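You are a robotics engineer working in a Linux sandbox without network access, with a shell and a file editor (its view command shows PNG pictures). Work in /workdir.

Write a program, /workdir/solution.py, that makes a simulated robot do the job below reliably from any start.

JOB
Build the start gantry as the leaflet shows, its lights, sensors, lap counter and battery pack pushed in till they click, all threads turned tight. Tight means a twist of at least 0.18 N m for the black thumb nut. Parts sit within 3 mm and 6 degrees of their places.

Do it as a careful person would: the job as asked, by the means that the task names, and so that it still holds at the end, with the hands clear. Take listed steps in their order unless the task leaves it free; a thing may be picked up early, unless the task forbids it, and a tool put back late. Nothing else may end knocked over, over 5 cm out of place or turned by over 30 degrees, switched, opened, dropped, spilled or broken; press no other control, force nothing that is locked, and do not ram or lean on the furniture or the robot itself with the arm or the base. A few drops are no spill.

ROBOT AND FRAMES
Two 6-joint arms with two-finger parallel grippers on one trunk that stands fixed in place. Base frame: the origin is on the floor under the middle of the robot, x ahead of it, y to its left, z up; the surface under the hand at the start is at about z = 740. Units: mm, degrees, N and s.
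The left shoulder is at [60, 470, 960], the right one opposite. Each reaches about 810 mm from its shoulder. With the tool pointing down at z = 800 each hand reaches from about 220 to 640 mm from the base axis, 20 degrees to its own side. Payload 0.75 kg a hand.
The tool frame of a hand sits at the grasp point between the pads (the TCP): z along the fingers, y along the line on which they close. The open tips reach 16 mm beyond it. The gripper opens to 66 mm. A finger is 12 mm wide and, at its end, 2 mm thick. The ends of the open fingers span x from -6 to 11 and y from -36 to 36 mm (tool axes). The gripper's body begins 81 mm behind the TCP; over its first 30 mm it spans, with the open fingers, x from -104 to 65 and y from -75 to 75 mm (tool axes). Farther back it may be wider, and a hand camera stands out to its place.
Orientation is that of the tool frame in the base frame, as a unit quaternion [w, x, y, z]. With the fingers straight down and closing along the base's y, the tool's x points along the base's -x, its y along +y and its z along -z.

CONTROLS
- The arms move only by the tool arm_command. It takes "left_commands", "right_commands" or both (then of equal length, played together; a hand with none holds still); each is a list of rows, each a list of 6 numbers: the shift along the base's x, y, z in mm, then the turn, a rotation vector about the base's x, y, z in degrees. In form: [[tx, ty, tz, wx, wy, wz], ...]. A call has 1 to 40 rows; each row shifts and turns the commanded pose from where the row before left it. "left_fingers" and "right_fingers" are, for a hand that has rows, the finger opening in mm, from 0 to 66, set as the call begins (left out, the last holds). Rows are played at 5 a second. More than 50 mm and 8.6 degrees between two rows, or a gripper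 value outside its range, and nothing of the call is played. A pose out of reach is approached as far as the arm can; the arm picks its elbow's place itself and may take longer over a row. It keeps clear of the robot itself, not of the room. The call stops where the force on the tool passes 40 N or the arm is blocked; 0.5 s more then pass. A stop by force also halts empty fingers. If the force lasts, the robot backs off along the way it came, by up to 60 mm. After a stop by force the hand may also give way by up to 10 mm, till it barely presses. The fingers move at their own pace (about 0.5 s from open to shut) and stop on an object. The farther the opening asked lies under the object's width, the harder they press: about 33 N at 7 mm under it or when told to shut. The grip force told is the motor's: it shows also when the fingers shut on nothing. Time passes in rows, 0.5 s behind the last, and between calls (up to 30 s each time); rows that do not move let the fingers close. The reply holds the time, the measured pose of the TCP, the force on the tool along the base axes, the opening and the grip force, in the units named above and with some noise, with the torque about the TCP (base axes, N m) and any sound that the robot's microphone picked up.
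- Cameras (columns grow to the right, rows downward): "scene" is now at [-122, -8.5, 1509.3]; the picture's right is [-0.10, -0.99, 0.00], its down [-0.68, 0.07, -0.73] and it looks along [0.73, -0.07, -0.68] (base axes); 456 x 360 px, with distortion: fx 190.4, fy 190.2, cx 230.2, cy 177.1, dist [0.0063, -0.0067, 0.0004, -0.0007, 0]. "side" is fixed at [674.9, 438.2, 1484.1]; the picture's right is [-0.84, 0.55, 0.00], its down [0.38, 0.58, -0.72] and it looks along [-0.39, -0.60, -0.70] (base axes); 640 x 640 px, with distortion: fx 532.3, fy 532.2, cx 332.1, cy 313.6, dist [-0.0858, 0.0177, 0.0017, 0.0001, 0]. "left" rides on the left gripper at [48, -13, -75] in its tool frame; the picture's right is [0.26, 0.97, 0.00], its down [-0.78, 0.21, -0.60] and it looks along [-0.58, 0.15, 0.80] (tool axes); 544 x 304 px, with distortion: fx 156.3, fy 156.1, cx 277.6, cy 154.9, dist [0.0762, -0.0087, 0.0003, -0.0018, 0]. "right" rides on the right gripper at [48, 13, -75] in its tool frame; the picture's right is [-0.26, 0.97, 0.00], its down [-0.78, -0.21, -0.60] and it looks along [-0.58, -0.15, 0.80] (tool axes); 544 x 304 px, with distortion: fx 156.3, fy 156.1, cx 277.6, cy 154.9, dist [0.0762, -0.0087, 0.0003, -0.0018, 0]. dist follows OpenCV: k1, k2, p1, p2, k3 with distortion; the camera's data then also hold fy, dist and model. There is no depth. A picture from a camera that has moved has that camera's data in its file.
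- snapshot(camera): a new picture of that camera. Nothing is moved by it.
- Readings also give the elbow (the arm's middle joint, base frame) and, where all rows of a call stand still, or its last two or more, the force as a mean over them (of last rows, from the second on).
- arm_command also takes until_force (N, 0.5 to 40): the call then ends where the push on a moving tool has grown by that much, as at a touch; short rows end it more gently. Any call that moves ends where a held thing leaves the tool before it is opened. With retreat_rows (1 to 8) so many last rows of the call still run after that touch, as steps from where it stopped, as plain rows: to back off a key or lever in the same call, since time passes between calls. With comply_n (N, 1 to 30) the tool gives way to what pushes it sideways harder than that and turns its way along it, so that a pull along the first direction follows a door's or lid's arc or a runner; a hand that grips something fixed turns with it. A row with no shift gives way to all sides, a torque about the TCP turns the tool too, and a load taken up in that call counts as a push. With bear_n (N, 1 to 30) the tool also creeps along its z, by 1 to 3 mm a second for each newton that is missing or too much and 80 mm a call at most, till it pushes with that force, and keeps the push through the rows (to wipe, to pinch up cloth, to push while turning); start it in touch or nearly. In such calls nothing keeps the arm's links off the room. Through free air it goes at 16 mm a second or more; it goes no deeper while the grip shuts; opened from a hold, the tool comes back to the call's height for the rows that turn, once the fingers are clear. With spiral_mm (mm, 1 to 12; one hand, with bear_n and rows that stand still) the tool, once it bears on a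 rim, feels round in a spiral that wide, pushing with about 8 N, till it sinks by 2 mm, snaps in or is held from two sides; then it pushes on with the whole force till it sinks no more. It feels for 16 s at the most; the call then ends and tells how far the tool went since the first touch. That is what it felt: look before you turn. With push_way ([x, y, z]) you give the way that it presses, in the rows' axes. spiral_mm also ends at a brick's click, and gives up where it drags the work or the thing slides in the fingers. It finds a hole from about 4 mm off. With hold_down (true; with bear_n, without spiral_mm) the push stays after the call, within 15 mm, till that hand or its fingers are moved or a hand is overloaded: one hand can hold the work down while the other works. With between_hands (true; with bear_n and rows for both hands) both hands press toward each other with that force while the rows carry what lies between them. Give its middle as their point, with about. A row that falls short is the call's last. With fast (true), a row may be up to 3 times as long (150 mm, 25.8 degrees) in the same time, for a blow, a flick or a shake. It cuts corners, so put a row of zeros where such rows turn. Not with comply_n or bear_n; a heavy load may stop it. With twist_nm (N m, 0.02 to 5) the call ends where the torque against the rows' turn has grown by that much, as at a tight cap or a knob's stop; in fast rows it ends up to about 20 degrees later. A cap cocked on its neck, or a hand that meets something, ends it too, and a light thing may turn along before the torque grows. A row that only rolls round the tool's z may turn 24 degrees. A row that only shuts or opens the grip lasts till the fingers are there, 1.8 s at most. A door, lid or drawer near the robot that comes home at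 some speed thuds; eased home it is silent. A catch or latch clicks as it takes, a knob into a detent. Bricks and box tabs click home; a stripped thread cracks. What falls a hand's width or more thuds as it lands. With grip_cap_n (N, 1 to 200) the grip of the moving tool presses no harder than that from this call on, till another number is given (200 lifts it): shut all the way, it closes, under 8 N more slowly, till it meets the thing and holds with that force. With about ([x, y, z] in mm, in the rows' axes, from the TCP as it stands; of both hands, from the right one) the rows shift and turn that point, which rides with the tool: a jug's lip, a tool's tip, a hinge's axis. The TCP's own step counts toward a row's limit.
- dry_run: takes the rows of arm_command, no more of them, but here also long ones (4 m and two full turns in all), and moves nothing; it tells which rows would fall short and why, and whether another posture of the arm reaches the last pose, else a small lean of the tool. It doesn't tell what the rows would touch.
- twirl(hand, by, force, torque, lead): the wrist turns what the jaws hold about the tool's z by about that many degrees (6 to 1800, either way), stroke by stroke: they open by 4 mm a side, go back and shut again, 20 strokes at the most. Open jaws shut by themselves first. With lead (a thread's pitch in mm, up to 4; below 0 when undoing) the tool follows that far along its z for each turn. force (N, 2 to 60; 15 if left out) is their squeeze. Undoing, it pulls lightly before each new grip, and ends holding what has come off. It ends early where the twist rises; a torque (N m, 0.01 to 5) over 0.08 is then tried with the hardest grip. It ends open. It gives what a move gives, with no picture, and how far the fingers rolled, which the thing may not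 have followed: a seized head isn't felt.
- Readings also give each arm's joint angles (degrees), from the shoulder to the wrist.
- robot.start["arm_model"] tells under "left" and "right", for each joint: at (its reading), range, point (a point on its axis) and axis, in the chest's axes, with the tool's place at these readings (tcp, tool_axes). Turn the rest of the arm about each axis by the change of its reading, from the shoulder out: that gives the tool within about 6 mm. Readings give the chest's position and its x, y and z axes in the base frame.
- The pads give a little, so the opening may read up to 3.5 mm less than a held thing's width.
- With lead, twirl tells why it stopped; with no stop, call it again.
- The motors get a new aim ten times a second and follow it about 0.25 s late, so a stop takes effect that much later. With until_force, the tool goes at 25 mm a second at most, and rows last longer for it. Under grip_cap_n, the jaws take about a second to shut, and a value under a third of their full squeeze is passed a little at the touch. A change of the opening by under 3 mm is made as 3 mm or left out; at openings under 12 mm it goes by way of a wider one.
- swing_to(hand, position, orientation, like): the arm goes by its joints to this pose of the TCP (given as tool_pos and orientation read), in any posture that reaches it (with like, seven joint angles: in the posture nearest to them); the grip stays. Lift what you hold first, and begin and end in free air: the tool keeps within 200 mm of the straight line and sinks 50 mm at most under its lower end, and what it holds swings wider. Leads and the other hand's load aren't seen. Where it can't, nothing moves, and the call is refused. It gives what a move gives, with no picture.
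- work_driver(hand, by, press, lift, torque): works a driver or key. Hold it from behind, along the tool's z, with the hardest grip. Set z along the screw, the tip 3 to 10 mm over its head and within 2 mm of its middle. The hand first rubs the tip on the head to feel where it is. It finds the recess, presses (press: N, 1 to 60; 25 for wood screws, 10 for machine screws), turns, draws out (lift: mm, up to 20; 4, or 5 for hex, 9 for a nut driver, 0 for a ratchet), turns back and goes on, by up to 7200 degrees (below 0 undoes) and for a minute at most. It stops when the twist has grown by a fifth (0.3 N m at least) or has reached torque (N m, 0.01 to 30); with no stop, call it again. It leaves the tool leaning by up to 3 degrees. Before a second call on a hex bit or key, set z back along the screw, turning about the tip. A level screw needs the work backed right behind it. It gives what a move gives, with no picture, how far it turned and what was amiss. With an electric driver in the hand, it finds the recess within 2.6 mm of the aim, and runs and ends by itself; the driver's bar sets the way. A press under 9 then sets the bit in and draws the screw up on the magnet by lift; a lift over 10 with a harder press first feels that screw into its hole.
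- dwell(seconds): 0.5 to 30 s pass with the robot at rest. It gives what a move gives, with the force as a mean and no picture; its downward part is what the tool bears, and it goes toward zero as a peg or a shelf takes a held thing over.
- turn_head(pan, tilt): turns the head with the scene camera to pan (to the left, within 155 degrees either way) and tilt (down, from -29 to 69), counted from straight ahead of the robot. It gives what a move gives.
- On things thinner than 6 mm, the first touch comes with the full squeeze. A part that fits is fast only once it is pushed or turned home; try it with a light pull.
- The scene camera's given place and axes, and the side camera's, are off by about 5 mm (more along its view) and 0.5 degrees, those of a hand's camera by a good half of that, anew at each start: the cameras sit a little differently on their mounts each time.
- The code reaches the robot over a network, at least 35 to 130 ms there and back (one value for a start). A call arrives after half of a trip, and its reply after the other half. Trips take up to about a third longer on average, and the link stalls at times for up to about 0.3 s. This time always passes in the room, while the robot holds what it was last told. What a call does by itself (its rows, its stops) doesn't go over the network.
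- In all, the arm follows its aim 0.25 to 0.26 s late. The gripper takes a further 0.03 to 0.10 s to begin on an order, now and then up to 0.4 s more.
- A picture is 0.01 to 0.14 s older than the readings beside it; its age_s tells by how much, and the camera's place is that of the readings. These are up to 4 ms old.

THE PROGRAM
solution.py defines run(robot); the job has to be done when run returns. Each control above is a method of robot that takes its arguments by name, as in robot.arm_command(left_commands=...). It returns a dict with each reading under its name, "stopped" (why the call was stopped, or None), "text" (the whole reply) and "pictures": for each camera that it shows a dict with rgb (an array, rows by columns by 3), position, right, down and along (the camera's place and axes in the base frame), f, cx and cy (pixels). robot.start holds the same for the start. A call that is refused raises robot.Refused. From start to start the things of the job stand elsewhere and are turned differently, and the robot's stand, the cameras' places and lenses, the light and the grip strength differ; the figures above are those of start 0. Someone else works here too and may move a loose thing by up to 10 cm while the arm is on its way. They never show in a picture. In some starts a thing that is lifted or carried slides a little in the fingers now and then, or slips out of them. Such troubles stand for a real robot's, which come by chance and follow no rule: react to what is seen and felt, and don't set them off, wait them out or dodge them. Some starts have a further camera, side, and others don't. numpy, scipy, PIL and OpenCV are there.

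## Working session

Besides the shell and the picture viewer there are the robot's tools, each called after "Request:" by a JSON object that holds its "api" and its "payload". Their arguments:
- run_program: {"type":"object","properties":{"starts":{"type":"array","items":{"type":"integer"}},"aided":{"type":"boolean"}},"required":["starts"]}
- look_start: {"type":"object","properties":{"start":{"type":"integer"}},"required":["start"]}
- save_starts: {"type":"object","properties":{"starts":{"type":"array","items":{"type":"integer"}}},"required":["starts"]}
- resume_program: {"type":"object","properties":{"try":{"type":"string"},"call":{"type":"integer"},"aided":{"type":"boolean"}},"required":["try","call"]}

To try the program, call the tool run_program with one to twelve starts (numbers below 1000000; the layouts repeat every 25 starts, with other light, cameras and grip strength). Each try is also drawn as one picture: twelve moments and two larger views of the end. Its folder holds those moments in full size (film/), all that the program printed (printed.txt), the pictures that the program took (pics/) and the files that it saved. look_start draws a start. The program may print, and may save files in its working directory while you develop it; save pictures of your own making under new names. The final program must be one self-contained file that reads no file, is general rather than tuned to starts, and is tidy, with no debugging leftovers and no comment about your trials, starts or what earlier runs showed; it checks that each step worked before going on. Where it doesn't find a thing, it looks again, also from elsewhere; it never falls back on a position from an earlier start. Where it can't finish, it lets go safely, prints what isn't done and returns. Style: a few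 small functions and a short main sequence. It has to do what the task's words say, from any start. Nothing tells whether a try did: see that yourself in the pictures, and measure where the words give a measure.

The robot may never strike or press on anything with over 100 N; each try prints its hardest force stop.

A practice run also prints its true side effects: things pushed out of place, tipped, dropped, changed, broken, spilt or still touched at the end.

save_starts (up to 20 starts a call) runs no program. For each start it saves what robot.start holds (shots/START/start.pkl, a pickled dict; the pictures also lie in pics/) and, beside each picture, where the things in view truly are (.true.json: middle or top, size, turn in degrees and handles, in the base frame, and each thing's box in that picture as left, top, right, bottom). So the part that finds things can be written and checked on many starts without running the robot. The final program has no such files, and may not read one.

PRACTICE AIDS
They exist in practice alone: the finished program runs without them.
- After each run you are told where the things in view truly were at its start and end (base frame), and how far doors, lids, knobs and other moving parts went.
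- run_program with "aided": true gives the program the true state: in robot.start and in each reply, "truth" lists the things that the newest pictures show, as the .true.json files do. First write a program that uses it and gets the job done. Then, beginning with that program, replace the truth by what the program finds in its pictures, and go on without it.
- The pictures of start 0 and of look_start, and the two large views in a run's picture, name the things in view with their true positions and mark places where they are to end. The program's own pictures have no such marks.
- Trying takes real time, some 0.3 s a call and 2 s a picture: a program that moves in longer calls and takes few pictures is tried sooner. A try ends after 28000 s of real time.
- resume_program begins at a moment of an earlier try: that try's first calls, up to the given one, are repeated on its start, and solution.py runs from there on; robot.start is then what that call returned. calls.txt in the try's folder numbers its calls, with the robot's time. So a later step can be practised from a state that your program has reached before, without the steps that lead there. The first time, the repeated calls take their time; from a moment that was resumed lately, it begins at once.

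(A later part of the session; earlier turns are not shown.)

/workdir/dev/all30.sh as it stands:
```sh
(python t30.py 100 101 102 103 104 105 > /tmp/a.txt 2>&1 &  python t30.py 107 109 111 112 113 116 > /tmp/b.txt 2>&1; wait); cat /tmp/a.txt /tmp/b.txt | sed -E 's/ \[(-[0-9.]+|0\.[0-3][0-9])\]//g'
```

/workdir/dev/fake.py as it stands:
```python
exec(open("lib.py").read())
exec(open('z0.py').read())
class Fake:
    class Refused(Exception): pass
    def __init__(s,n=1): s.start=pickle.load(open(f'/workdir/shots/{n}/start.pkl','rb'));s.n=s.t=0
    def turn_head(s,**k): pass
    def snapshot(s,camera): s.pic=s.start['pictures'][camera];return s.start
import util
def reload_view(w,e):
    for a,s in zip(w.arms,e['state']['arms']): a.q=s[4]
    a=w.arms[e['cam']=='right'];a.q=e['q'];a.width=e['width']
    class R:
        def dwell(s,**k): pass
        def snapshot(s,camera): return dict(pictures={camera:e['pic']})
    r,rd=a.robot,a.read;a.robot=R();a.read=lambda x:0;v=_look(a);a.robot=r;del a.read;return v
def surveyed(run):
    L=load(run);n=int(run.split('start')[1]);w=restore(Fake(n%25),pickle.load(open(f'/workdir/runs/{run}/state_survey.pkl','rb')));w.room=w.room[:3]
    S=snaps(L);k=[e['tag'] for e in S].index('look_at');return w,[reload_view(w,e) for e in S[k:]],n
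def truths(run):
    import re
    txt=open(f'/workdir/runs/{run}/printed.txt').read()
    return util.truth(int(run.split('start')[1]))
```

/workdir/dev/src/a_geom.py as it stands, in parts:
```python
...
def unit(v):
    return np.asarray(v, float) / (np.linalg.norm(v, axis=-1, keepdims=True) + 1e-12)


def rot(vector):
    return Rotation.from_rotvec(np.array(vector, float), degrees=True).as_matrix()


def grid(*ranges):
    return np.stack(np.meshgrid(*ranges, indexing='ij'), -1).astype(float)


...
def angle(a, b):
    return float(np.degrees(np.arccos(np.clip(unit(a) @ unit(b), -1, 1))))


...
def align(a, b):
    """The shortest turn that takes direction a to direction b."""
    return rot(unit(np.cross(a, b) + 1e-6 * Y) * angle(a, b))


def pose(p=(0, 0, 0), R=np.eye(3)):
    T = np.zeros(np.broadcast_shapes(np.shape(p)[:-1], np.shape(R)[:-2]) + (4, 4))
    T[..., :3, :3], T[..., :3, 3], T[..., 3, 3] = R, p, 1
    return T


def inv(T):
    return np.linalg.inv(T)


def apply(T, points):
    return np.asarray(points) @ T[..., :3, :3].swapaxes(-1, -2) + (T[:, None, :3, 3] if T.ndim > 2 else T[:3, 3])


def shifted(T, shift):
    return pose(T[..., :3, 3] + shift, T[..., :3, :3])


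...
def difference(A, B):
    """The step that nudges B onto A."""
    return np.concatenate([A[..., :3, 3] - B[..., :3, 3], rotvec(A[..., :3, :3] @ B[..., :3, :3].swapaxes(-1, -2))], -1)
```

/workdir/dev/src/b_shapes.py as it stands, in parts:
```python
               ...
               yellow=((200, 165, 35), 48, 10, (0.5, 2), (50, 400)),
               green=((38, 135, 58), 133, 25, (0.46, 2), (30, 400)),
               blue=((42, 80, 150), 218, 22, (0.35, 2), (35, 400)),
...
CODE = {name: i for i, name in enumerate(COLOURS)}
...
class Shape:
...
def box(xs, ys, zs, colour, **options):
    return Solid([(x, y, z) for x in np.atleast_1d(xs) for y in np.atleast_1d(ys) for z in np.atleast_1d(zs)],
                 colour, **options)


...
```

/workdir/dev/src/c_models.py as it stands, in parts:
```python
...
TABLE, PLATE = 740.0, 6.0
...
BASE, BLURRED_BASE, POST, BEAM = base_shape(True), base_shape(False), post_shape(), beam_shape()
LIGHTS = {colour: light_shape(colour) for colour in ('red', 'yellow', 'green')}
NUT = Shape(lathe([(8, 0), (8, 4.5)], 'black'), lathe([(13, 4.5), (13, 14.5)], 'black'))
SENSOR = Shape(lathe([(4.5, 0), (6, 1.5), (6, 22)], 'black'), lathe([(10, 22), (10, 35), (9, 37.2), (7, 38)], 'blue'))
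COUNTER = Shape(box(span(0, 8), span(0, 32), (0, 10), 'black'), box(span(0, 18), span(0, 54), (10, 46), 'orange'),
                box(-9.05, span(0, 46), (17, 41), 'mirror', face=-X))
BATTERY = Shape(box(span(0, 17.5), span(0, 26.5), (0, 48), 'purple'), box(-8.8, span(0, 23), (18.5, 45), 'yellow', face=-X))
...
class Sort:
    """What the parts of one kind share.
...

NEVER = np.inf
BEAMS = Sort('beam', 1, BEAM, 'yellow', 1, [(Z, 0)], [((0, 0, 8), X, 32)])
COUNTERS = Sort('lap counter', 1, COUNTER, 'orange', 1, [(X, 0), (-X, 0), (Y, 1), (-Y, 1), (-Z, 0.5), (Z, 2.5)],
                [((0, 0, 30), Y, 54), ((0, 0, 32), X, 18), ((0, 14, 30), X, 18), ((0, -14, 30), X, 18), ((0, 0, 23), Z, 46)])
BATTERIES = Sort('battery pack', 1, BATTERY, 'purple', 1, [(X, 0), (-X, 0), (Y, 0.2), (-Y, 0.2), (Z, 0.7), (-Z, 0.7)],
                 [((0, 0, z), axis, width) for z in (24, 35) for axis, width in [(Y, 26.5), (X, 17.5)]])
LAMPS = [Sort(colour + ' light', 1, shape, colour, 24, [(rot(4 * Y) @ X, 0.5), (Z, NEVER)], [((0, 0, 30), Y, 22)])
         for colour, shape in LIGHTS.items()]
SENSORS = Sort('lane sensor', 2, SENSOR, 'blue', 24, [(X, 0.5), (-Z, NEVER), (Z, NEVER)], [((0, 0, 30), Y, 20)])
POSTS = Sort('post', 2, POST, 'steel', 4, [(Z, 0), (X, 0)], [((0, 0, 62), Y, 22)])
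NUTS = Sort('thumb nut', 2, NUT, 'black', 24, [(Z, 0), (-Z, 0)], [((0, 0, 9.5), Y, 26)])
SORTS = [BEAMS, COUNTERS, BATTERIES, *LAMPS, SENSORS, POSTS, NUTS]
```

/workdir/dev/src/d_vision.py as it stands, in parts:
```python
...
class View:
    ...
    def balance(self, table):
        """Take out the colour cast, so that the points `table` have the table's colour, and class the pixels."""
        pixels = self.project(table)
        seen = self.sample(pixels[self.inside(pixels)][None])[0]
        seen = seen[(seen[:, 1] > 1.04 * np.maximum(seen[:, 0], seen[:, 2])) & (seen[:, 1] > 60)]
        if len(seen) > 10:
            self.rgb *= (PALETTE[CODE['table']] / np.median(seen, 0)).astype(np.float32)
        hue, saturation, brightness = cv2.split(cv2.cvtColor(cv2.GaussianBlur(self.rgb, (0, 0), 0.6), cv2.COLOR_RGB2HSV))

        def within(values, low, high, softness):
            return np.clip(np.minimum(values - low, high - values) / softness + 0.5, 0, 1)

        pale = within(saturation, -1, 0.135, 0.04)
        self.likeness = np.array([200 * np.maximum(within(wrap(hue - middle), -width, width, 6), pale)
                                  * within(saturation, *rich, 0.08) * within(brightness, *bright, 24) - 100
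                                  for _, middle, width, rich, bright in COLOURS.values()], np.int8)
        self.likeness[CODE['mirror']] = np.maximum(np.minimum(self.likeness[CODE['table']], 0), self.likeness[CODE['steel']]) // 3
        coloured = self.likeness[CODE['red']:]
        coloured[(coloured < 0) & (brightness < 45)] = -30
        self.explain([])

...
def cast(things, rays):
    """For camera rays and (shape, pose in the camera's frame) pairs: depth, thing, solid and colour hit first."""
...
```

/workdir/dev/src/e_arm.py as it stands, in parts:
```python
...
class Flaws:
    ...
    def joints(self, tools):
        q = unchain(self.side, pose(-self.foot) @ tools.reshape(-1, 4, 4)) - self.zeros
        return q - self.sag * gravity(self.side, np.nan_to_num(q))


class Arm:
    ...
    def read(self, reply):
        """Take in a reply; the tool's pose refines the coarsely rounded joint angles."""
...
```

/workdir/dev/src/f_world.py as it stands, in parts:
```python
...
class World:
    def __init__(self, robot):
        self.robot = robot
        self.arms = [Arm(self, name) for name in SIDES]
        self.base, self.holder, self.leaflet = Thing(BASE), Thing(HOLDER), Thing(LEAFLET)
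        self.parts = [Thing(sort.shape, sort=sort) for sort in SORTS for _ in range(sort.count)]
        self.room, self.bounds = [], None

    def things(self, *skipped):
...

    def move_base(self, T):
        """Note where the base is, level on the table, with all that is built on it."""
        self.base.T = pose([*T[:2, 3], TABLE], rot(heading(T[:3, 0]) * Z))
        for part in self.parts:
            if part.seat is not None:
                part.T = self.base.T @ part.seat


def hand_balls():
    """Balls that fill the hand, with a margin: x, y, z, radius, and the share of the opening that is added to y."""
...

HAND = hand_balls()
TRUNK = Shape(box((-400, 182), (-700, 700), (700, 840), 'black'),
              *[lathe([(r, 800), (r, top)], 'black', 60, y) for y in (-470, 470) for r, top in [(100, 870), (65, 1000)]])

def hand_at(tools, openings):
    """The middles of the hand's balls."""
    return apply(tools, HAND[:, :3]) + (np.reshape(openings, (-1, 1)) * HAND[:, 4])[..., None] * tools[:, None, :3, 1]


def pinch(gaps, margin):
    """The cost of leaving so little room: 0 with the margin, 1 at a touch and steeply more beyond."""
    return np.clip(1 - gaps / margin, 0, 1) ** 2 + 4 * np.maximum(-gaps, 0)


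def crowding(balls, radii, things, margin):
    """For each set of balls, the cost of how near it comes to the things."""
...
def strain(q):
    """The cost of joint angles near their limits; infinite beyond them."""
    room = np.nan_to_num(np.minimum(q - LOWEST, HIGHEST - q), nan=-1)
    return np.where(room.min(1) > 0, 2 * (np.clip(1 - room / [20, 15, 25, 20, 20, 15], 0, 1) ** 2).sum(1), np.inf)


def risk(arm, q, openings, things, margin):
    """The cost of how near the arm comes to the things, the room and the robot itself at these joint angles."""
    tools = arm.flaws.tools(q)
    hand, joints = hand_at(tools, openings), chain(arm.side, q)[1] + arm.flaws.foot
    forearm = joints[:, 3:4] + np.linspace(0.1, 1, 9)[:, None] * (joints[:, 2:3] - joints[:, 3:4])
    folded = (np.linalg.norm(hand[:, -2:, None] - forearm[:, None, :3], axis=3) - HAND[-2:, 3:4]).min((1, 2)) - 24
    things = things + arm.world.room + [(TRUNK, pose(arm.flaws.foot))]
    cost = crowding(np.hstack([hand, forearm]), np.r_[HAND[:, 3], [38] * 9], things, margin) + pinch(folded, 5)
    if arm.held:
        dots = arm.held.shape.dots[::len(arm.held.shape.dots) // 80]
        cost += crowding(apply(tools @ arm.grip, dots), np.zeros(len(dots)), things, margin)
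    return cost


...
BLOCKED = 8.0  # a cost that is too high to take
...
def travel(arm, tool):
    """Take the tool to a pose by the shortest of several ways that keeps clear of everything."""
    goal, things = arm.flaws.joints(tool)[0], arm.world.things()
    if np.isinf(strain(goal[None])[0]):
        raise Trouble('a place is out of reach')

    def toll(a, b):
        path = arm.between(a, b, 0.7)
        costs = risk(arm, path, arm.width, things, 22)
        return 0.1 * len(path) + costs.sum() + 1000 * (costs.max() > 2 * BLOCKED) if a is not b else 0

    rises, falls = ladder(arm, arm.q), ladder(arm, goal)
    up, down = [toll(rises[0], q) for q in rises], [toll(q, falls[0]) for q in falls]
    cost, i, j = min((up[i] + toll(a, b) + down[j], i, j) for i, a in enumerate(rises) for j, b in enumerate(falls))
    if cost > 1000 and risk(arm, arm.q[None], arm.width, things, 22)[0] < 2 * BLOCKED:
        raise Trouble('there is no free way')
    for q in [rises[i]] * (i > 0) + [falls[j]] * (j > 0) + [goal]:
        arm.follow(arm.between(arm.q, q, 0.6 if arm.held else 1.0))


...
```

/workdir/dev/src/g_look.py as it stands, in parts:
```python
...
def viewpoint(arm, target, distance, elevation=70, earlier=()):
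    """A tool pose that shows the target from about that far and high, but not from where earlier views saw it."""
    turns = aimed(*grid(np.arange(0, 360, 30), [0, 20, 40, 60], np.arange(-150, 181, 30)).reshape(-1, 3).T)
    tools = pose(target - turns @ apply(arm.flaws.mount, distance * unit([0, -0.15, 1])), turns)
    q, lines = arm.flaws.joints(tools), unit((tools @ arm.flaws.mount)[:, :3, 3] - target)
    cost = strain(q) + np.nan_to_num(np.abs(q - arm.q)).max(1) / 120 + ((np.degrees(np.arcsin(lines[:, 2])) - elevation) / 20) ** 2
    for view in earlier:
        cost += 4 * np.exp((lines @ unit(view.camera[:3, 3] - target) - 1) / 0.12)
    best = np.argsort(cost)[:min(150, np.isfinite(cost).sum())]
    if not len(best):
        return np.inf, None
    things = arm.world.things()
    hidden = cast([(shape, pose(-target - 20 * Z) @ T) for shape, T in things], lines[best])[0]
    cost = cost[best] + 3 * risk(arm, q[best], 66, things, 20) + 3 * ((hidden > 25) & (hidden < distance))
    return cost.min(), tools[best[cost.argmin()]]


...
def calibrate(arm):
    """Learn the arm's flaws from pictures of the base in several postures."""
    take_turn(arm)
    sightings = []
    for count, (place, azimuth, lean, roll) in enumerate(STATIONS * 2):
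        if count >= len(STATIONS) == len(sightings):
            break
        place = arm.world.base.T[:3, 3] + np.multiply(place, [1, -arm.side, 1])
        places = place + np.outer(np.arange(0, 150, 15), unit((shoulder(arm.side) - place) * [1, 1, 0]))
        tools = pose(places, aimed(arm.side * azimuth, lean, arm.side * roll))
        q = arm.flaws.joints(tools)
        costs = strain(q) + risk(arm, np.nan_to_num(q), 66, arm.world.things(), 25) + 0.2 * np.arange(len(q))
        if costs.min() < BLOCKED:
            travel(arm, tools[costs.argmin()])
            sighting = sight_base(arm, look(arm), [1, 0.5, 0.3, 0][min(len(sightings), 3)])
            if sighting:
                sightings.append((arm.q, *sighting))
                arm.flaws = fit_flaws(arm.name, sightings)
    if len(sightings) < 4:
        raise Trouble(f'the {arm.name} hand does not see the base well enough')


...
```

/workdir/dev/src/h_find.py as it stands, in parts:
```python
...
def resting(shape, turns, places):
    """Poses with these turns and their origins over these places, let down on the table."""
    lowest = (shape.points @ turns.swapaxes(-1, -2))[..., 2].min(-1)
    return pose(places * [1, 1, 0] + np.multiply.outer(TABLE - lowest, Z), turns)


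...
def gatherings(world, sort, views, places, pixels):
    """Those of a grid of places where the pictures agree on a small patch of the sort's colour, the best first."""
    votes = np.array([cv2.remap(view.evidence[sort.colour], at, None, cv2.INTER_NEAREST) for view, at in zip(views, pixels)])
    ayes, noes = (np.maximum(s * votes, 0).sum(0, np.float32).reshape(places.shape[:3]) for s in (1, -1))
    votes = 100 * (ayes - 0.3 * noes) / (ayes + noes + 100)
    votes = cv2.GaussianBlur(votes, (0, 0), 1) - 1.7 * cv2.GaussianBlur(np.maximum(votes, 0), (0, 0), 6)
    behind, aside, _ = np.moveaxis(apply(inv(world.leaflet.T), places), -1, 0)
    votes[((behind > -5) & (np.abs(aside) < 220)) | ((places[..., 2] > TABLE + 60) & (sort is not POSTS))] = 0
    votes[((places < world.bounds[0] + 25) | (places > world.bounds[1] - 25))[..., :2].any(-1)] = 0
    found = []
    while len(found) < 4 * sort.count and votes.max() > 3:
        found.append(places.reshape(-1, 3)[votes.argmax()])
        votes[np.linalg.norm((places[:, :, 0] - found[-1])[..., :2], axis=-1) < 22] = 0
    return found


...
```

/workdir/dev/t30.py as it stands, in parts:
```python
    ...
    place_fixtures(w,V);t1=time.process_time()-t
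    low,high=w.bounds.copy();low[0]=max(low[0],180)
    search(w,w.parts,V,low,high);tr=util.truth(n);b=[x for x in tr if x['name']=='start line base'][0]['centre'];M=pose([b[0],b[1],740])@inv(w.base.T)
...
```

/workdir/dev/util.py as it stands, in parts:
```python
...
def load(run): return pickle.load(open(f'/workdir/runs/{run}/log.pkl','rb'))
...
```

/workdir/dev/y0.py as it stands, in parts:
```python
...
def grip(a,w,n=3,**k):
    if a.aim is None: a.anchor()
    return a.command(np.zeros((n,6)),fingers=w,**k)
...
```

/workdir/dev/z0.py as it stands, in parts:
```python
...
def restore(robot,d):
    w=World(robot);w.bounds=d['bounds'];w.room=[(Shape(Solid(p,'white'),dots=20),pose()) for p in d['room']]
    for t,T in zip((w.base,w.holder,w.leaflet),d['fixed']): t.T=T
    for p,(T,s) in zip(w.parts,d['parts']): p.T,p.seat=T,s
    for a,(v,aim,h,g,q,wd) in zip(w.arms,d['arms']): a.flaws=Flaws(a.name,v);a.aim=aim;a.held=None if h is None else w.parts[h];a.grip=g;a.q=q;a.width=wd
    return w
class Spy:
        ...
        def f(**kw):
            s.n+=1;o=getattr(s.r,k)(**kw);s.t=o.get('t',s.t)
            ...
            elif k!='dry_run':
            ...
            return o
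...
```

```bash
cd /workdir/dev; python - <<'E'
p='src/b_shapes.py';s=open(p).read()
s=s.replace("               green=((38","               olive=((65, 68, 46), 72, 26, (0.17, 0.5), (30, 130)),\n               green=((38")
open(p,'w').write(s)
p='src/c_models.py';s=open(p).read()
s=s.replace("(17, 41), 'mirror', face=-X))","(17, 41), 'olive', face=-X))")
open(p,'w').write(s)
p='src/d_vision.py';s=open(p).read()
s=s.replace("""        coloured = self.likeness[CODE['red']:]
        coloured[(coloured < 0) & (brightness < 45)] = -30
""","""        backdrop = self.likeness[[CODE['table'], CODE['wood']]].max(0).clip(0) * (brightness > 60)
        self.likeness[CODE['red']:] = np.maximum(self.likeness[CODE['red']:], -25 - 0.75 * backdrop)
""")
open(p,'w').write(s)
p='src/h_find.py';s=open(p).read()
s=s.replace("""    votes[((places < world.bounds[0] + 25) | (places > world.bounds[1] - 25))[..., :2].any(-1)] = 0
""","""    votes[((places < world.bounds[0] + [-45, 25, 0]) | (places > world.bounds[1] - 25))[..., :2].any(-1)] = 0
""")
open(p,'w').write(s)
E
sed -i 's/low\[0\]=max(low\[0\],180)/low[0]=180/' t30.py; time bash all30.sh
```

```text
100 cpu 0.3 18.4 [(0.57, [-3.0, 5.0, -1.0]), (0.36, [-2.0, 0.0, -0.0])]
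    beam: 1.12(1) | lap : 0.95(2) | batt: 0.89(1) | red : 1.22(1) | yell: 1.08(1) | gree: 0.91(2) | lane: 1.17(1) 1.05(0) | post: 1.20(1) 1.17(1) | thum: 1.28(1) 1.07(0)
101 cpu 0.6 24.2 [(0.5, [-8.0, -0.0, 1.0]), (0.68, [-4.0, 5.0, -1.0])]
    beam: 0.98(1) | lap : [0.55 ok!] 0.67(8)!! | batt: 1.07(1) | red : 1.06(3) | yell: 1.02(2) | gree: 1.05(2) | lane: 1.10(2) 0.94(3) | post: 1.24(1) 1.22(1) | thum: 0.94(1) [0.46] [0.46] 0.77(1) [0.58] [0.46] [0.71] [0.46]
102 cpu 0.6 18.4 [(0.56, [0.0, 1.0, 3.0]), (0.62, [4.0, 7.0, 0.0])]
    beam: 1.06(1) | lap : 0.71(1) [0.71 ok!] [0.68 ok!] | batt: [0.50] MISSING | red : 1.22(1) | yell: 1.15(1) | gree: 1.09(2) | lane: 0.99(1) 1.23(3) | post: 1.25(2) 1.21(1) | thum: 1.30(1) 1.01(1)
103 cpu 0.5 26.4 [(0.52, [0.0, -4.0, 3.0]), (0.42, [0.0, 1.0, 1.0])]
    beam: 0.81(2) | lap : [0.71 ok!] [0.75 ok!] 0.76(3) | batt: 0.84(1) [0.61 ok!] [0.58 ok!] | red : 1.08(1) | yell: 1.15(2) | gree: 1.11(1) | lane: 1.24(1) 0.87(3) | post: 1.04(2) 1.02(3) | thum: 1.05(2) 0.95(2)
104 cpu 0.5 15.5 [(0.68, [4.0, 6.0, -2.0]), (0.56, [5.0, 4.0, 1.0])]
    beam: 0.85(1) | lap : 0.88(2) | batt: 1.07(1) | red : 1.13(3) | yell: 1.03(2) | gree: 1.00(1) | lane: 1.18(1) 1.20(3) | post: 1.24(1) 1.13(1) | thum: 1.04(2) 1.22(1)
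105 cpu 0.5 17.6 [(0.52, [-4.0, 2.0, 4.0]), (0.66, [1.0, 4.0, 2.0])]
    beam: 0.88(2) | lap : [0.69 ok!] [0.67 ok!] 0.76(7)!! | batt: 1.08(1) | red : 1.16(1) | yell: 1.07(1) | gree: 1.05(1) | lane: 0.95(2) 1.30(0) | post: 1.20(2) 1.06(2) | thum: 1.30(3) 1.02(2)
107 cpu 0.7 15.5 [(0.59, [-3.0, -2.0, -1.0]), (0.7, [-1.0, 7.0, 2.0])]
    beam: 1.25(1) | lap : 1.04(3) | batt: 1.10(2) | red : 0.96(835)!! | yell: 0.88(855)!! | gree: 1.06(2) | lane: 1.17(2) 1.24(0) | post: 1.25(1) 1.15(1) | thum: 1.00(1) 1.09(1)
109 cpu 0.6 18.7 [(0.5, [-8.0, 0.0, 3.0]), (0.62, [-4.0, -2.0, -0.0])]
    beam: 0.99(1) | lap : 1.01(1) | batt: 1.04(2) | red : 1.13(1) | yell: 1.13(1) | gree: 1.17(2) | lane: 1.30(1) 1.11(1) | post: 1.26(1) 1.27(1) | thum: 1.33(1) 1.01(2)
111 cpu 0.6 18.2 [(0.57, [-0.0, -0.0, -1.0]), (0.73, [-0.0, -22.0, 2.0])]
    beam: 0.96(2) | lap : [0.81 ok!] 1.03(2) | batt: 1.21(2) | red : 0.95(3) | yell: 1.07(2) | gree: 1.13(1) | lane: 1.28(2) 0.97(3) | post: 1.12(1) 1.17(1) | thum: 1.11(2) 1.15(2)
112 cpu 0.6 23.0 [(0.63, [0.0, 7.0, -1.0]), (0.63, [-2.0, 4.0, -0.0])]
    beam: 1.02(1) | lap : [0.46 ok!] [0.40 ok!] [0.44 ok!] MISSING | batt: 1.17(1) | red : 1.25(1) | yell: 1.22(0) | gree: 1.16(0) | lane: 1.34(1) 1.25(1) | post: 1.18(1) 1.23(1) | thum: 1.16(1) 0.96(1)
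113 cpu 0.5 18.7 [(0.52, [0.0, -0.0, 2.0]), (0.65, [-1.0, 7.0, -1.0])]
    beam: 0.95(1) | lap : 1.02(1) | batt: 0.78(1) | red : 1.12(2) | yell: 1.09(2) | gree: 0.81(1) [0.65 ok!] | lane: 1.14(1) 1.16(2) | post: 1.31(1) 1.25(1) | thum: 1.05(1) 1.09(1)
116 cpu 0.5 20.0 [(0.49, [-0.0, 2.0, 3.0]), (0.65, [-2.0, -1.0, -0.0])]
    beam: 1.01(0) | lap : 1.10(4)!! | batt: 1.09(2) | red : 1.13(2) | yell: 1.12(2) | gree: 0.93(2) | lane: 1.26(1) 1.18(0) | post: 1.14(2) 1.22(1) | thum: 1.38(5)!! 1.19(0)
real	2m12.781s
user	4m10.043s
sys	0m3.233s
```

```bash
cd /workdir/dev; cat y0.py | cut -c1-240; cat y4.py | cut -c1-240
```

```text
import os
class Thing:
    def __init__(s,name,shape,T): s.name,s.shape,s.T=name,shape,T
class St: pass
S=St()
def checkpoint(name):
    for a in S.A.values(): r=a.read(a.robot.dwell(seconds=0.5))
    d=dict(B=S.B,things={k:t.T for k,t in S.things.items()},arms={h:(a.flaws.values,a.sightings,a.aim,a.held and a.held.name,a.grip) for h,a in S.A.items()},truth=S.truth)
    pickle.dump(d,open(f'state_{name}.pkl','wb'));print('CHECKPOINT',name,r['t']);save()
SHAPES=dict(post=POST,beam=BEAM,nut=NUT,sensor=SENSOR,counter=COUNTER,battery=BATTERY,**LIGHTS)
def restore(robot,path):
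    d=pickle.load(open(path,'rb'));S.B=d['B'];S.truth=d['truth'];S.things={k:Thing(k,SHAPES[k.rstrip('012')],T) for k,T in d['things'].items()}
    S.A={h:Arm(robot,h) for h in SIDES}
    for h,a in S.A.items():
        v,a.sightings,a.aim,n,a.grip=d['arms'][h];a.flaws=Flaws(h,v);a.held=S.things.get(n)
    return S.A['left'],S.A['right']
def get(n): return [np.array(t['centre']) for t in S.truth if t['name']==n]
def fresh(robot):
    S.A,S.B,_=begin(robot);S.truth=robot.start['truth'];S.things={}
    for a in S.A.values(): a.held=a.grip=None
    return S.A['left'],S.A['right']
def resting(shape,R,xy,z=740):
    T=pose(R=R);P=apply(T,shape.points);m=apply(T,shape.middle[None])[:,0]
    return pose(np.c_[xy[0]-m[:,0],xy[1]-m[:,1],z-P[...,2].min(1)],R)
def scene_of(C,a,skip=()):
    return [(BASE,inv(C)@S.B)]+[(t.shape,inv(C)@t.T) for t in S.things.values() if t is not a.held and t not in skip]
def find(name,views,c,tilts,z=740):
    sh=SHAPES[name.rstrip('012')];R=np.array([rot(a*Z)@rot(b*Y) for a in range(0,360,15) for b in tilts]);P=resting(sh,R,c,z)
    P=climb(sh,P[np.argsort(-match(sh,P,views)[0])[:8]],views,[4,4,1,1,1,10])[0];M=pose(sh.middle)
    x,cov,n=fit_edges(views,lambda x:[[(sh,inv(v.camera)@nudged(P@M,x)@inv(M))]+v.occ for v in views],[0],[3,3,1.5,2,2,6],reaches=(3,2,2),spacing=2)
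    T=nudged(P@M,x)@inv(M);print('find',name,apply(T,sh.middle)-c,'tilt %.1f yaw %.1f'%(angle(T[:3,2],Z),heading(T[:3,0])),n[0])
    S.things[name]=t=Thing(name,sh,T);return t
def settle(a,T,trim=0,back=12):
    """run-up from above"""
    q=a.flaws.joints(shifted(T,np.outer([1,1,.7,.4,.2,0],back*Z)));way=np.sign(q[-1]-q[0])*(np.abs(q[-1]-q[0])>0.05)
    a.follow(a.flaws.joints(shifted(T,np.outer([.7,1.3],back*Z))))
    a.way=way;a.play(a.eased(np.vstack([q,q[-1]]),way)+trim)
    return q[-1]-a.q
def sink(a,T,dz,trim,force=0,n=None,**k):
    """continue down from T by dz, pushing with force at the held part"""
    n=n or int(abs(dz)/2.5)+1
    q=a.flaws.joints(shifted(T,np.outer(np.r_[np.arange(1,n+1)/n,1],-dz*Z)));p=apply(T@a.grip,a.held.shape.middle) if a.held else T[:3,3]
    tau=np.degrees(jacobian(a.side,q[-1],p-dz*Z)[:3].T@(-force*Z))/1000
    a.play(a.eased(q,a.way)+trim+DROOP*tau,**k)
def inspect(a,tag,traced=(),spread=(2,1,2,3,3,3)):
    """fit camera and grip; returns true tool pose"""
    v=snap(a,S.B,tag);C=v.camera;M=a.flaws.mount;h=a.held
    def arr(x):
        sc=scene_of(nudged(C,x[:6]),a)
        return [([(h.shape,inv(M)@pose(x[6:9],rot(x[9:12]))@a.grip)] if h else [])+sc+v.occ]
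    names=([h.name] if h else [])+['base']+[t.name for t in S.things.values() if t is not h]
    idx=[i for i,n in enumerate(names) if n=='base' or n in traced or (h and i==0)]
    x,cov,n=fit_edges([v],arr,idx,[2,2,2,.6,.6,.6,*spread],reaches=(5,3,2,2),spacing=2.5)
    LOG[-1]['scene']=[(nm,T) for nm,(_,T) in zip(names,arr(x)[0])];LOG[-1]['occ']=[T for _,T in v.occ]
    if h: a.grip=pose(x[6:9],rot(x[9:12]))@a.grip
    T=nudged(C,x[:6])@inv(M);print(' inspect',tag,'tool',difference(T,a.tool),'grip',x[6:],n.round(2).tolist())
    return T
def show(a,r,tag):
    print('  ',tag,'stop',r['stopped'],'F',a.force,'M',r[a.name+'_moment'],'w',a.width,r[a.name+'_grip_force'],'tool',a.tool[:3,3]-S.B[:3,3]);txt=r['text']
    extra=[l for l in txt.split('\n') if not l.startswith(('left_','right_','t:','chest','head'))];extra=[l for l in extra if 'joints allow' not in l];extra and print('     |',' '.join(extra)[:400]);print(txt) if tag=='twirl' else 0
def grip(a,w,n=3,**k):
    if a.aim is None: a.anchor()
    return a.command(np.zeros((n,6)),fingers=w,**k)
def hover(a,goal,tag,traced=(),rounds=4):
    """bring held thing to pose goal by vision"""
    bias=np.eye(4);trim=np.zeros(6)
    for i in range(rounds):
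        want=inv(bias)@goal@inv(a.grip);res=settle(a,want,trim);e0=difference(a.tool,want)
        T=inspect(a,tag,traced,(2,1,2,3,3,3) if i==0 else (.5,.5,.5,1,1,1));bias=T@inv(a.tool);e=difference(T@a.grip,goal)
        print('  hover',i,'res',res,e0[:3],'err',e)
        if np.linalg.norm(e[:2])<0.5 and abs(e[2])<1.2 and np.linalg.norm(e[3:])<1 or i==rounds-1: break
        trim=trim+res*(1 if i==0 else 0.7)
    return bias,want,trim
def pick(a,t,T,w,opening=None,**k):
    grip(a,opening or min(66,w+24),1)
    up=shifted(T,-70*T[:3,2]);line(a,up);line(a,shifted(T,-20*T[:3,2]));line(a,T,step=8);print('  pick res',difference(T,a.tool))
    show(a,grip(a,0,5,**k),'shut');a.held=t;a.grip=inv(a.tool)@t.T;a.grip[1,3]-=apply(a.grip,t.shape.middle)[1]
def release(a,bias=np.eye(4),w=None):
    a.held.T=bias@a.tool@a.grip;a.held=None;show(a,grip(a,w or min(66,a.width+16),4),'open')
def approach_view(a,c,az,h=110,lean=0,tag='find'):
    T=aimed(np.r_[c[:2],740+h],az,lean);go(a,shifted(T,max(0,170-h)*Z));line(a,T);return snap(a,S.B,tag)

def lower(a,bias,goal,steps,force=8):
    for dz in steps:
        line(a,inv(bias)@shifted(goal,dz*Z)@inv(a.grip),step=2.5,until_force=force);st=a.stopped
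        print('   down',dz,'F',a.force,'part',difference(bias@a.tool@a.grip,goal))
        if a.aim is None: break
_cmd=Arm.command
def _logged(a,rows,fingers=None,**k):
    q0=a.q;r=_cmd(a,rows,fingers,**k);aim=a.aim
    if aim is not None:
        for row in np.asarray(rows,float): aim=nudged(aim,row)
    LOG.append(dict(kind='cmd',arm=a.name,q0=q0,q=a.q,aim=aim,n=len(rows),F=a.force,M=np.array(r[a.name+'_moment']),stop=r['stopped'],k=k,t=r['t'],w=a.width,tag=getattr(a,'tag',''),held=getattr(a,'held',None) and a.held.name,text=r['text'])
    for l in r['text'].split('\n'):
        if not l.startswith(('left','right','t:','chest','head')) and l.strip(): print('      ||',l[:200])
    return r
Arm.command=_logged
def main(robot):
    l,r=restore(robot,'/workdir/runs/017_start43/state_seated.pkl');a=l;a.aim=None
    bias=pose([1.2,-0.2,0.5]);c=S.B[:3,3]+[25,150,0];az=heading(c-shoulder(a.side))
    def tool(yaw):
        P=aimed(c+z*Z,az+yaw,0);return inv(bias)@shifted(P,-x*P[:3,0])
    def turn(y0,y1,step=8,**k):
        n=int(abs(y1-y0)/step)+1
        return a.follow(a.flaws.joints(np.array([tool(y) for y in np.linspace(y0,y1,n+1)[1:]])),**k)
    now=lambda:wrap(heading(-a.tool[:3,0])-az)
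    for x,z in ((2,122.5),(5,122.5),(5,120),(0,120),(7,120)):
        grip(a,38,2);turn(now(),40)
        rr=grip(a,0,5);yaw=40;out=[]
        for k in range(14):
            turn(yaw,yaw-6,step=2);yaw-=6;e=LOG[-1];out.append((e['M'][2],a.width))
        print(x,z,rr['left_grip_force'],(bias@a.tool)[:3,3]-c,'\n',np.array(out).T)
        if x==2:
            grip(a,50,2);snap(a,S.B,'nut')
    grip(a,40,3);line(a,shifted(a.tool,50*Z))
```

```bash
cd /workdir/dev; python - <<'E'
p='src/c_models.py';s=open(p).read()
a=s.index("NEVER = np.inf")
s=s[:a]+'''NEVER = np.inf
BEAMS = Sort('beam', 1, BEAM, 'yellow', 1, [(Z, 0)], [((0, 0, 10), X, 32)])
COUNTERS = Sort('lap counter', 1, COUNTER, 'orange', 1, [(X, 0), (-X, 0), (Y, 1), (-Y, 1), (-Z, 0.5), (Z, 2.5)],
                [((0, 0, 30), Y, 54), ((0, 0, 32), X, 18), ((0, 14, 30), X, 18), ((0, -14, 30), X, 18), ((0, 0, 23), Z, 46)])
BATTERIES = Sort('battery pack', 1, BATTERY, 'purple', 1, [(X, 0), (-X, 0), (Y, 0.2), (-Y, 0.2), (Z, 0.7), (-Z, 0.7)],
                 [((0, 0, 24), Y, 26.5), ((0, 0, 35), Y, 26.5), ((0, 0, 33), X, 17.5), ((0, 0, 24), Z, 48)])
LAMPS = [Sort(colour + ' light', 1, shape, colour, 24, [(rot(4 * Y) @ X, 0.5), (Z, NEVER)], [((0, 0, 30), Y, 22), ((0, 0, 22), Z, 44)])
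         for colour, shape in LIGHTS.items()]
SENSORS = Sort('lane sensor', 2, SENSOR, 'blue', 24, [(X, 0.5), (-Z, NEVER), (Z, NEVER)], [((0, 0, 31), Y, 20), ((0, 0, 19), Z, 38)])
POSTS = Sort('post', 2, POST, 'steel', 4, [(Z, 0), (X, 0)], [((0, 0, 64), Y, 22)])
NUTS = Sort('thumb nut', 2, NUT, 'black', 24, [(Z, 0), (-Z, 0)], [((0, 0, 9.5), Y, 26)])
SORTS = [BEAMS, COUNTERS, BATTERIES, *LAMPS, SENSORS, POSTS, NUTS]
'''
open(p,'w').write(s)

p='src/f_world.py';s=open(p).read()
s=s.replace("""        self.room, self.bounds = [], None
""","""        self.room, self.bounds, self.failures = [], None, []
""")
s=s.replace('''    def move_base(self, T):''','''    def obstacles(self, *skipped):
        """The things and the room; while parts are missing, also all the space in which they may be."""
        missing = [part.sort for part in self.parts if part.T is None]
        return self.things(*skipped) + self.room + [(UNKNOWN, pose((TABLE + (106 if POSTS in missing else 45)) * Z))] * bool(missing)

    def move_base(self, T):''')
s=s.replace("HAND = hand_balls()\n","HAND = hand_balls()\nUNKNOWN = Shape(box((0, 1500), (-1500, 1500), (-500, 0), 'table'), dots=20)\n")
s=s.replace('''def risk(arm, q, openings, things, margin):
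    """The cost of how near the arm comes to the things, the room and the robot itself at these joint angles."""''','''def risk(arm, q, openings, things, margin, laden=False):
    """The cost of how near the arm (if laden, with its part) comes to the things and the robot itself at these angles."""''')
s=s.replace("things = things + arm.world.room + [(TRUNK","things = things + [(TRUNK")
s=s.replace("    if arm.held:\n        dots","    if laden:\n        dots")
s=s.replace("goal, things = arm.flaws.joints(tool)[0], arm.world.things()","goal, things = arm.flaws.joints(tool)[0], arm.world.obstacles()")
s=s.replace("costs = risk(arm, path, arm.width, things, 22)","costs = risk(arm, path, arm.width, things, 22, arm.held)")
s=s.replace("risk(arm, arm.q[None], arm.width, things, 22)[0]","risk(arm, arm.q[None], arm.width, things, 22, arm.held)[0]")
open(p,'w').write(s)

p='src/g_look.py';s=open(p).read()
s=s.replace("""    things = arm.world.things()
    hidden = cast([(shape, pose(-target - 20 * Z) @ T) for shape, T in things], lines[best])[0]
    cost = cost[best] + 3 * risk(arm, q[best], 66, things, 20)""","""    hidden = cast([(shape, pose(-target - 20 * Z) @ T) for shape, T in arm.world.things()], lines[best])[0]
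    cost = cost[best] + 3 * risk(arm, q[best], 66, arm.world.obstacles(), 20)""")
s=s.replace("66, arm.world.things(), 25)","66, arm.world.obstacles(), 25)")
open(p,'w').write(s)
E
cat > src/i_plan.py <<'E'


# ---------------------------------------------------------------- planning the grasps

SLACK = 9.0    # how much wider than a part the fingers open
REGRASP = 3.0  # the cost of setting a part down and taking it anew
DEPOTS = [(300, 0), (390, 0), (300, 110), (300, -110), (330, 240), (450, 260), (300, -230), (330, -500), (500, -300)]


def grasps(sort):
    """The ways to hold a part: its poses in the tool's frame, the widths held, and their costs."""
    options = []
    for point, axis, width in sort.holds:
        for sign, swing, depth in grid([1, -1], np.arange(0, 360, 15), [3, 7, 13]).reshape(-1, 3):
            y, z = sign * axis, rot(swing * axis) @ np.roll(axis, 1)
            tool = pose(point, np.column_stack([np.cross(y, z), y, z])) @ pose([-4.5, 0, depth - 16])
            options.append((inv(tool), width, 0.012 * (13 - depth) ** 2 + 0.5 * axis[2]))
    grips, widths, costs = map(np.array, zip(*options))
    free = crowding(hand_at(inv(grips), widths + SLACK), HAND[:, 3], [(sort.shape, pose())], 1) < 1
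    return grips[free], widths[free], costs[free]


def raised(tools, height):
    """The tools moved up as steeply as fingers on both sides of a part allow."""
    return shifted(tools, height * unit(Z - tools[..., :3, 1] * tools[..., 2:3, 1]))


def effort(arm, tools, openings, things=None):
    """The cost of bringing the tool down to each pose. Without the things it is a quick estimate."""
    costs, shape = np.full(tools.shape[:-2], np.inf), tools.shape[:-2]
    fair = (tools[..., 2, 2] < -0.15) & (np.abs(tools[..., 2, 1]) < (0.65 if things else 0.05))
    tools, openings = tools[fair], np.broadcast_to(openings, shape)[fair]
    if not len(tools):
        return costs
    q, sights = arm.flaws.joints(tools), unit(tools[:, :3, :3] @ arm.flaws.mount[:3, 3])
    cost = strain(q) + 2 * (1 + tools[:, 2, 2]) + 1.5 * (1 - sights[:, 2]) + 10 * tools[:, 2, 1] ** 2
    floor = pinch((tools[:, 2, :3] @ HAND[:, :3].T + tools[:, 2, 3:] - HAND[:, 3]).min(1) - TABLE, 5)
    if things:
        cost[floor > BLOCKED] = np.inf
        for height in (0, 12, 26, 45):
            left = np.flatnonzero(cost < 3 * BLOCKED)
            if len(left):
                q = arm.flaws.joints(raised(tools[left], height))
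                cost[left] += strain(q) / 4 + risk(arm, np.nan_to_num(q), openings[left], things, 5) * (0.4 if height else 1)
        for failure in arm.world.failures:
            cost += 3 * np.exp(-((difference(tools, failure) / 25) ** 2).sum(1))
    costs[fair] = cost if things else cost + floor + 0.7
    return costs


def placements(world, part):
    """Poses in which the part may be set down on free bits of the table, and their costs."""
    sort, things = part.sort, world.things(part) + world.room[:-1] + [(TRUNK, pose())]
    low, high = world.bounds
    spots = grid(np.arange(low[0] + 40, high[0] - 60, 12), np.arange(low[1] + 60, high[1] - 60, 12), TABLE + 5).reshape(-1, 3)
    behind, aside, _ = apply(inv(world.leaflet.T), spots).T
    spots = spots[(behind < 0) | (np.abs(aside) > 230)]
    narrow = crowding(spots[:, None], np.full(1, 18.0), things, 70)
    spots = [spots[np.argmin(narrow + (np.linalg.norm(spots[:, :2] - depot, axis=1) / 110) ** 2)] for depot in DEPOTS]
    poses, costs = [], []
    for up, cost in sort.rests:
        for k, spot in enumerate(spots * int(cost < NEVER)):
            turns = rot(np.outer(np.arange(0, 360 / len(sort.spins) if abs(up[2]) == 1 else 360, 45) + 15 * (k % 3), Z)) @ align(up, Z)
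            poses += list(resting(part.shape, turns, spot - turns @ part.shape.middle))
            costs += [cost] * len(turns)
    dots = apply(np.array(poses), part.shape.dots[::6])
    return np.array(poses), REGRASP + np.array(costs) + 4 * crowding(dots, np.zeros(dots.shape[1]), things, 18)


def plan(world, part, goal):
    """The first move on the cheapest way that brings the part to the goal, directly or by way of the table.

    Returns the whole cost, the arm, the grip, the width held, and where to set the part down (None for the goal).
    """
    sort, things = part.sort, world.obstacles(part)
    grips, widths, wear = grasps(sort)
    carrier = [arm for arm in world.arms if arm.held]
    for arm in carrier:
        grips, widths, wear = np.vstack([grips, arm.grip[None]]), np.r_[widths, arm.width + 1], np.r_[wear, 0]

    def rate(T, things=None):
        tools = (T @ sort.spins)[:, None] @ inv(grips)
        return np.concatenate([effort(arm, tools, widths + SLACK, things).min(0) + wear / 2 for arm in world.arms])

    last = rate(goal, things)
    if carrier:
        first = np.full(len(last), np.inf)
        first[(world.arms.index(carrier[0]) + 1) * len(grips) - 1] = 0
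    else:
        first = rate(part.T, things)
    cost, grasp, target = (first + last).min(), (first + last).argmin(), None
    if cost > first.min() + last.min() + REGRASP + 2 or min(first[grasp], last[grasp]) < last[grasp] > BLOCKED:
        poses, fees = placements(world, part)
        stops, exact = np.array([rate(T) for T in poses]), set()
        while True:
            route, cost = cheapest(first, stops, fees, last)
            unsure = {stop for _, stop in route[:-1]} - exact
            if not unsure or np.isinf(cost):
                break
            for stop in unsure:
                stops[stop] = rate(poses[stop], things)
            exact |= unsure
        grasp, target = route[0][0], poses[route[0][1]] if route[1:] else None
    return cost, world.arms[grasp // len(grips)], grips[grasp % len(grips)], widths[grasp % len(grips)], target


def cheapest(first, stops, fees, last):
    """The cheapest chain of (grasp, stop) pairs, given each grasp's cost at the start, at each stop and at the goal."""
    rests = [last]
    for _ in range(3):
        values = fees + (stops + rests[-1]).min(1)
        rests.append((stops + values[:, None]).min(0))
    count = int(np.argmin([(first + rest).min() for rest in rests]))
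    route, grasp = [], (first + rests[count]).argmin()
    cost = (first + rests[count])[grasp]
    for rest in rests[:count][::-1]:
        stop = (stops[:, grasp] + fees + (stops + rest).min(1)).argmin()
        route.append((grasp, stop))
        grasp = (stops[stop] + rest).argmin()
    return route + [(grasp, None)], cost
E
cat > t40.py <<'E'
exec(open("fake.py").read())
import sys
SEATS=[(POSTS,(25,150,6)),(POSTS,(25,-150,6)),(BEAMS,(25,0,86)),(NUTS,(25,150,108)),(NUTS,(25,-150,108)),(SENSORS,(25,85,82)),(SENSORS,(25,-85,82)),(LAMPS[0],(25,40,91)),(LAMPS[1],(25,0,91)),(LAMPS[2],(25,-40,91)),(COUNTERS,(-33,137,8)),(BATTERIES,(-33,-148,8))]
for run in sys.argv[1:]:
    n=int(run);w=restore(Fake(n%25),pickle.load(open(f'/workdir/runs/019_start{run}/state_found.pkl','rb')));w.room=w.room[:3];out=[];t0=time.process_time()
    for p in w.parts:
        if p.T is None: p.T=pose([600,300,0]);p.seat=0
    for sort,seat in SEATS:
        goal=w.base.T@pose(seat);loose=[p for p in w.parts if p.sort is sort and p.seat is None]
        if not loose: continue
        t=time.process_time();R=[(plan(w,p,goal),p) for p in loose];(c,a,g,wd,tg),p=min(R,key=lambda r:r[0][0]);s='%s %.1f:'%(sort.name[:4],c)
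        for k in range(4):
            if not np.isfinite(c): break
            def lean(T):
                tools=T@sort.spins@inv(g);e=effort(a,tools,wd+SLACK,w.obstacles(p));return '%.0f(%.1f)'%(angle(-tools[e.argmin()][:3,2],Z),e.min())
            s+=' %s%d %s>%s'%(a.name[0],wd,lean(p.T),lean(goal if tg is None else tg))
            if tg is None: break
            s+='@%d,%d%s'%(*apply(tg,sort.shape.middle)[:2],'xyz'[np.abs(tg[2,:3]).argmax()]+'-+'[int(tg[2,np.abs(tg[2,:3]).argmax()]>0)]);p.T=tg;c,a,g,wd,tg=plan(w,p,goal)
        p.T,p.seat=goal,pose(seat);out.append(s)
    print(run,'cpu %.0f'%(time.process_time()-t0),w.base.T[:2,3].round(),' | '.join(out))
E
python t40.py 100 101
```

```text
100 cpu 17 [ 491. -120.] post 0.9: l22 29(0.3)>30(0.6) | post 3.6: l22 16(0.2)>15(0.1)@280,11z+ r22 15(0.2)>15(0.2) | beam 1.0: r32 15(0.4)>15(0.2) | thum 1.5: l26 30(0.8)>30(0.3) | thum 5.7: l26 0(0.6)>0(0.5)@304,-1z+ r26 15(0.6)>15(0.2) | lane 5.2: r20 21(2.0)>75(2.0) | lane 5.4: r20 21(2.2)>75(1.9) | red  3.2: r22 34(1.6)>60(1.2) | yell 3.7: r22 34(0.6)>60(2.6) | gree 4.1: r22 19(1.8)>75(1.9) | lap  12.3: r54 30(0.6)>60(2.6)@304,-109z+ l54 30(1.2)>30(1.2) | batt 9.1: r26 0(0.3)>0(0.3)@304,-109x- r26 45(2.0)>45(1.2)
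101 cpu 24 [432. -71.] post 0.3: l22 15(0.1)>15(0.1) | post 3.5: l22 15(0.1)>15(0.1)@327,6z+ r22 15(0.1)>15(0.1) | beam 1.0: r32 2(0.4)>0(0.2) | thum 1.1: l26 0(0.5)>0(0.2) | thum inf: | lane 5.0: r20 21(1.7)>75(2.1) | lane 11.3: r20 30(2.3)>30(1.0)@291,-114x+ r20 30(1.6)>60(1.3) | red  4.9: r22 24(1.8)>75(1.9) | yell 3.5: r22 19(1.2)>75(1.9) | gree 7.5: r22 11(0.1)>11(0.2)@291,-114x+ r22 19(0.8)>75(1.9) | lap  6.4: r54 10(0.1)>30(0.3)@315,6z+ l54 0(0.2)>0(0.2) | batt 8.3: r26 15(0.1)>15(0.2)@291,-114x- r26 45(1.9)>45(0.7)
```

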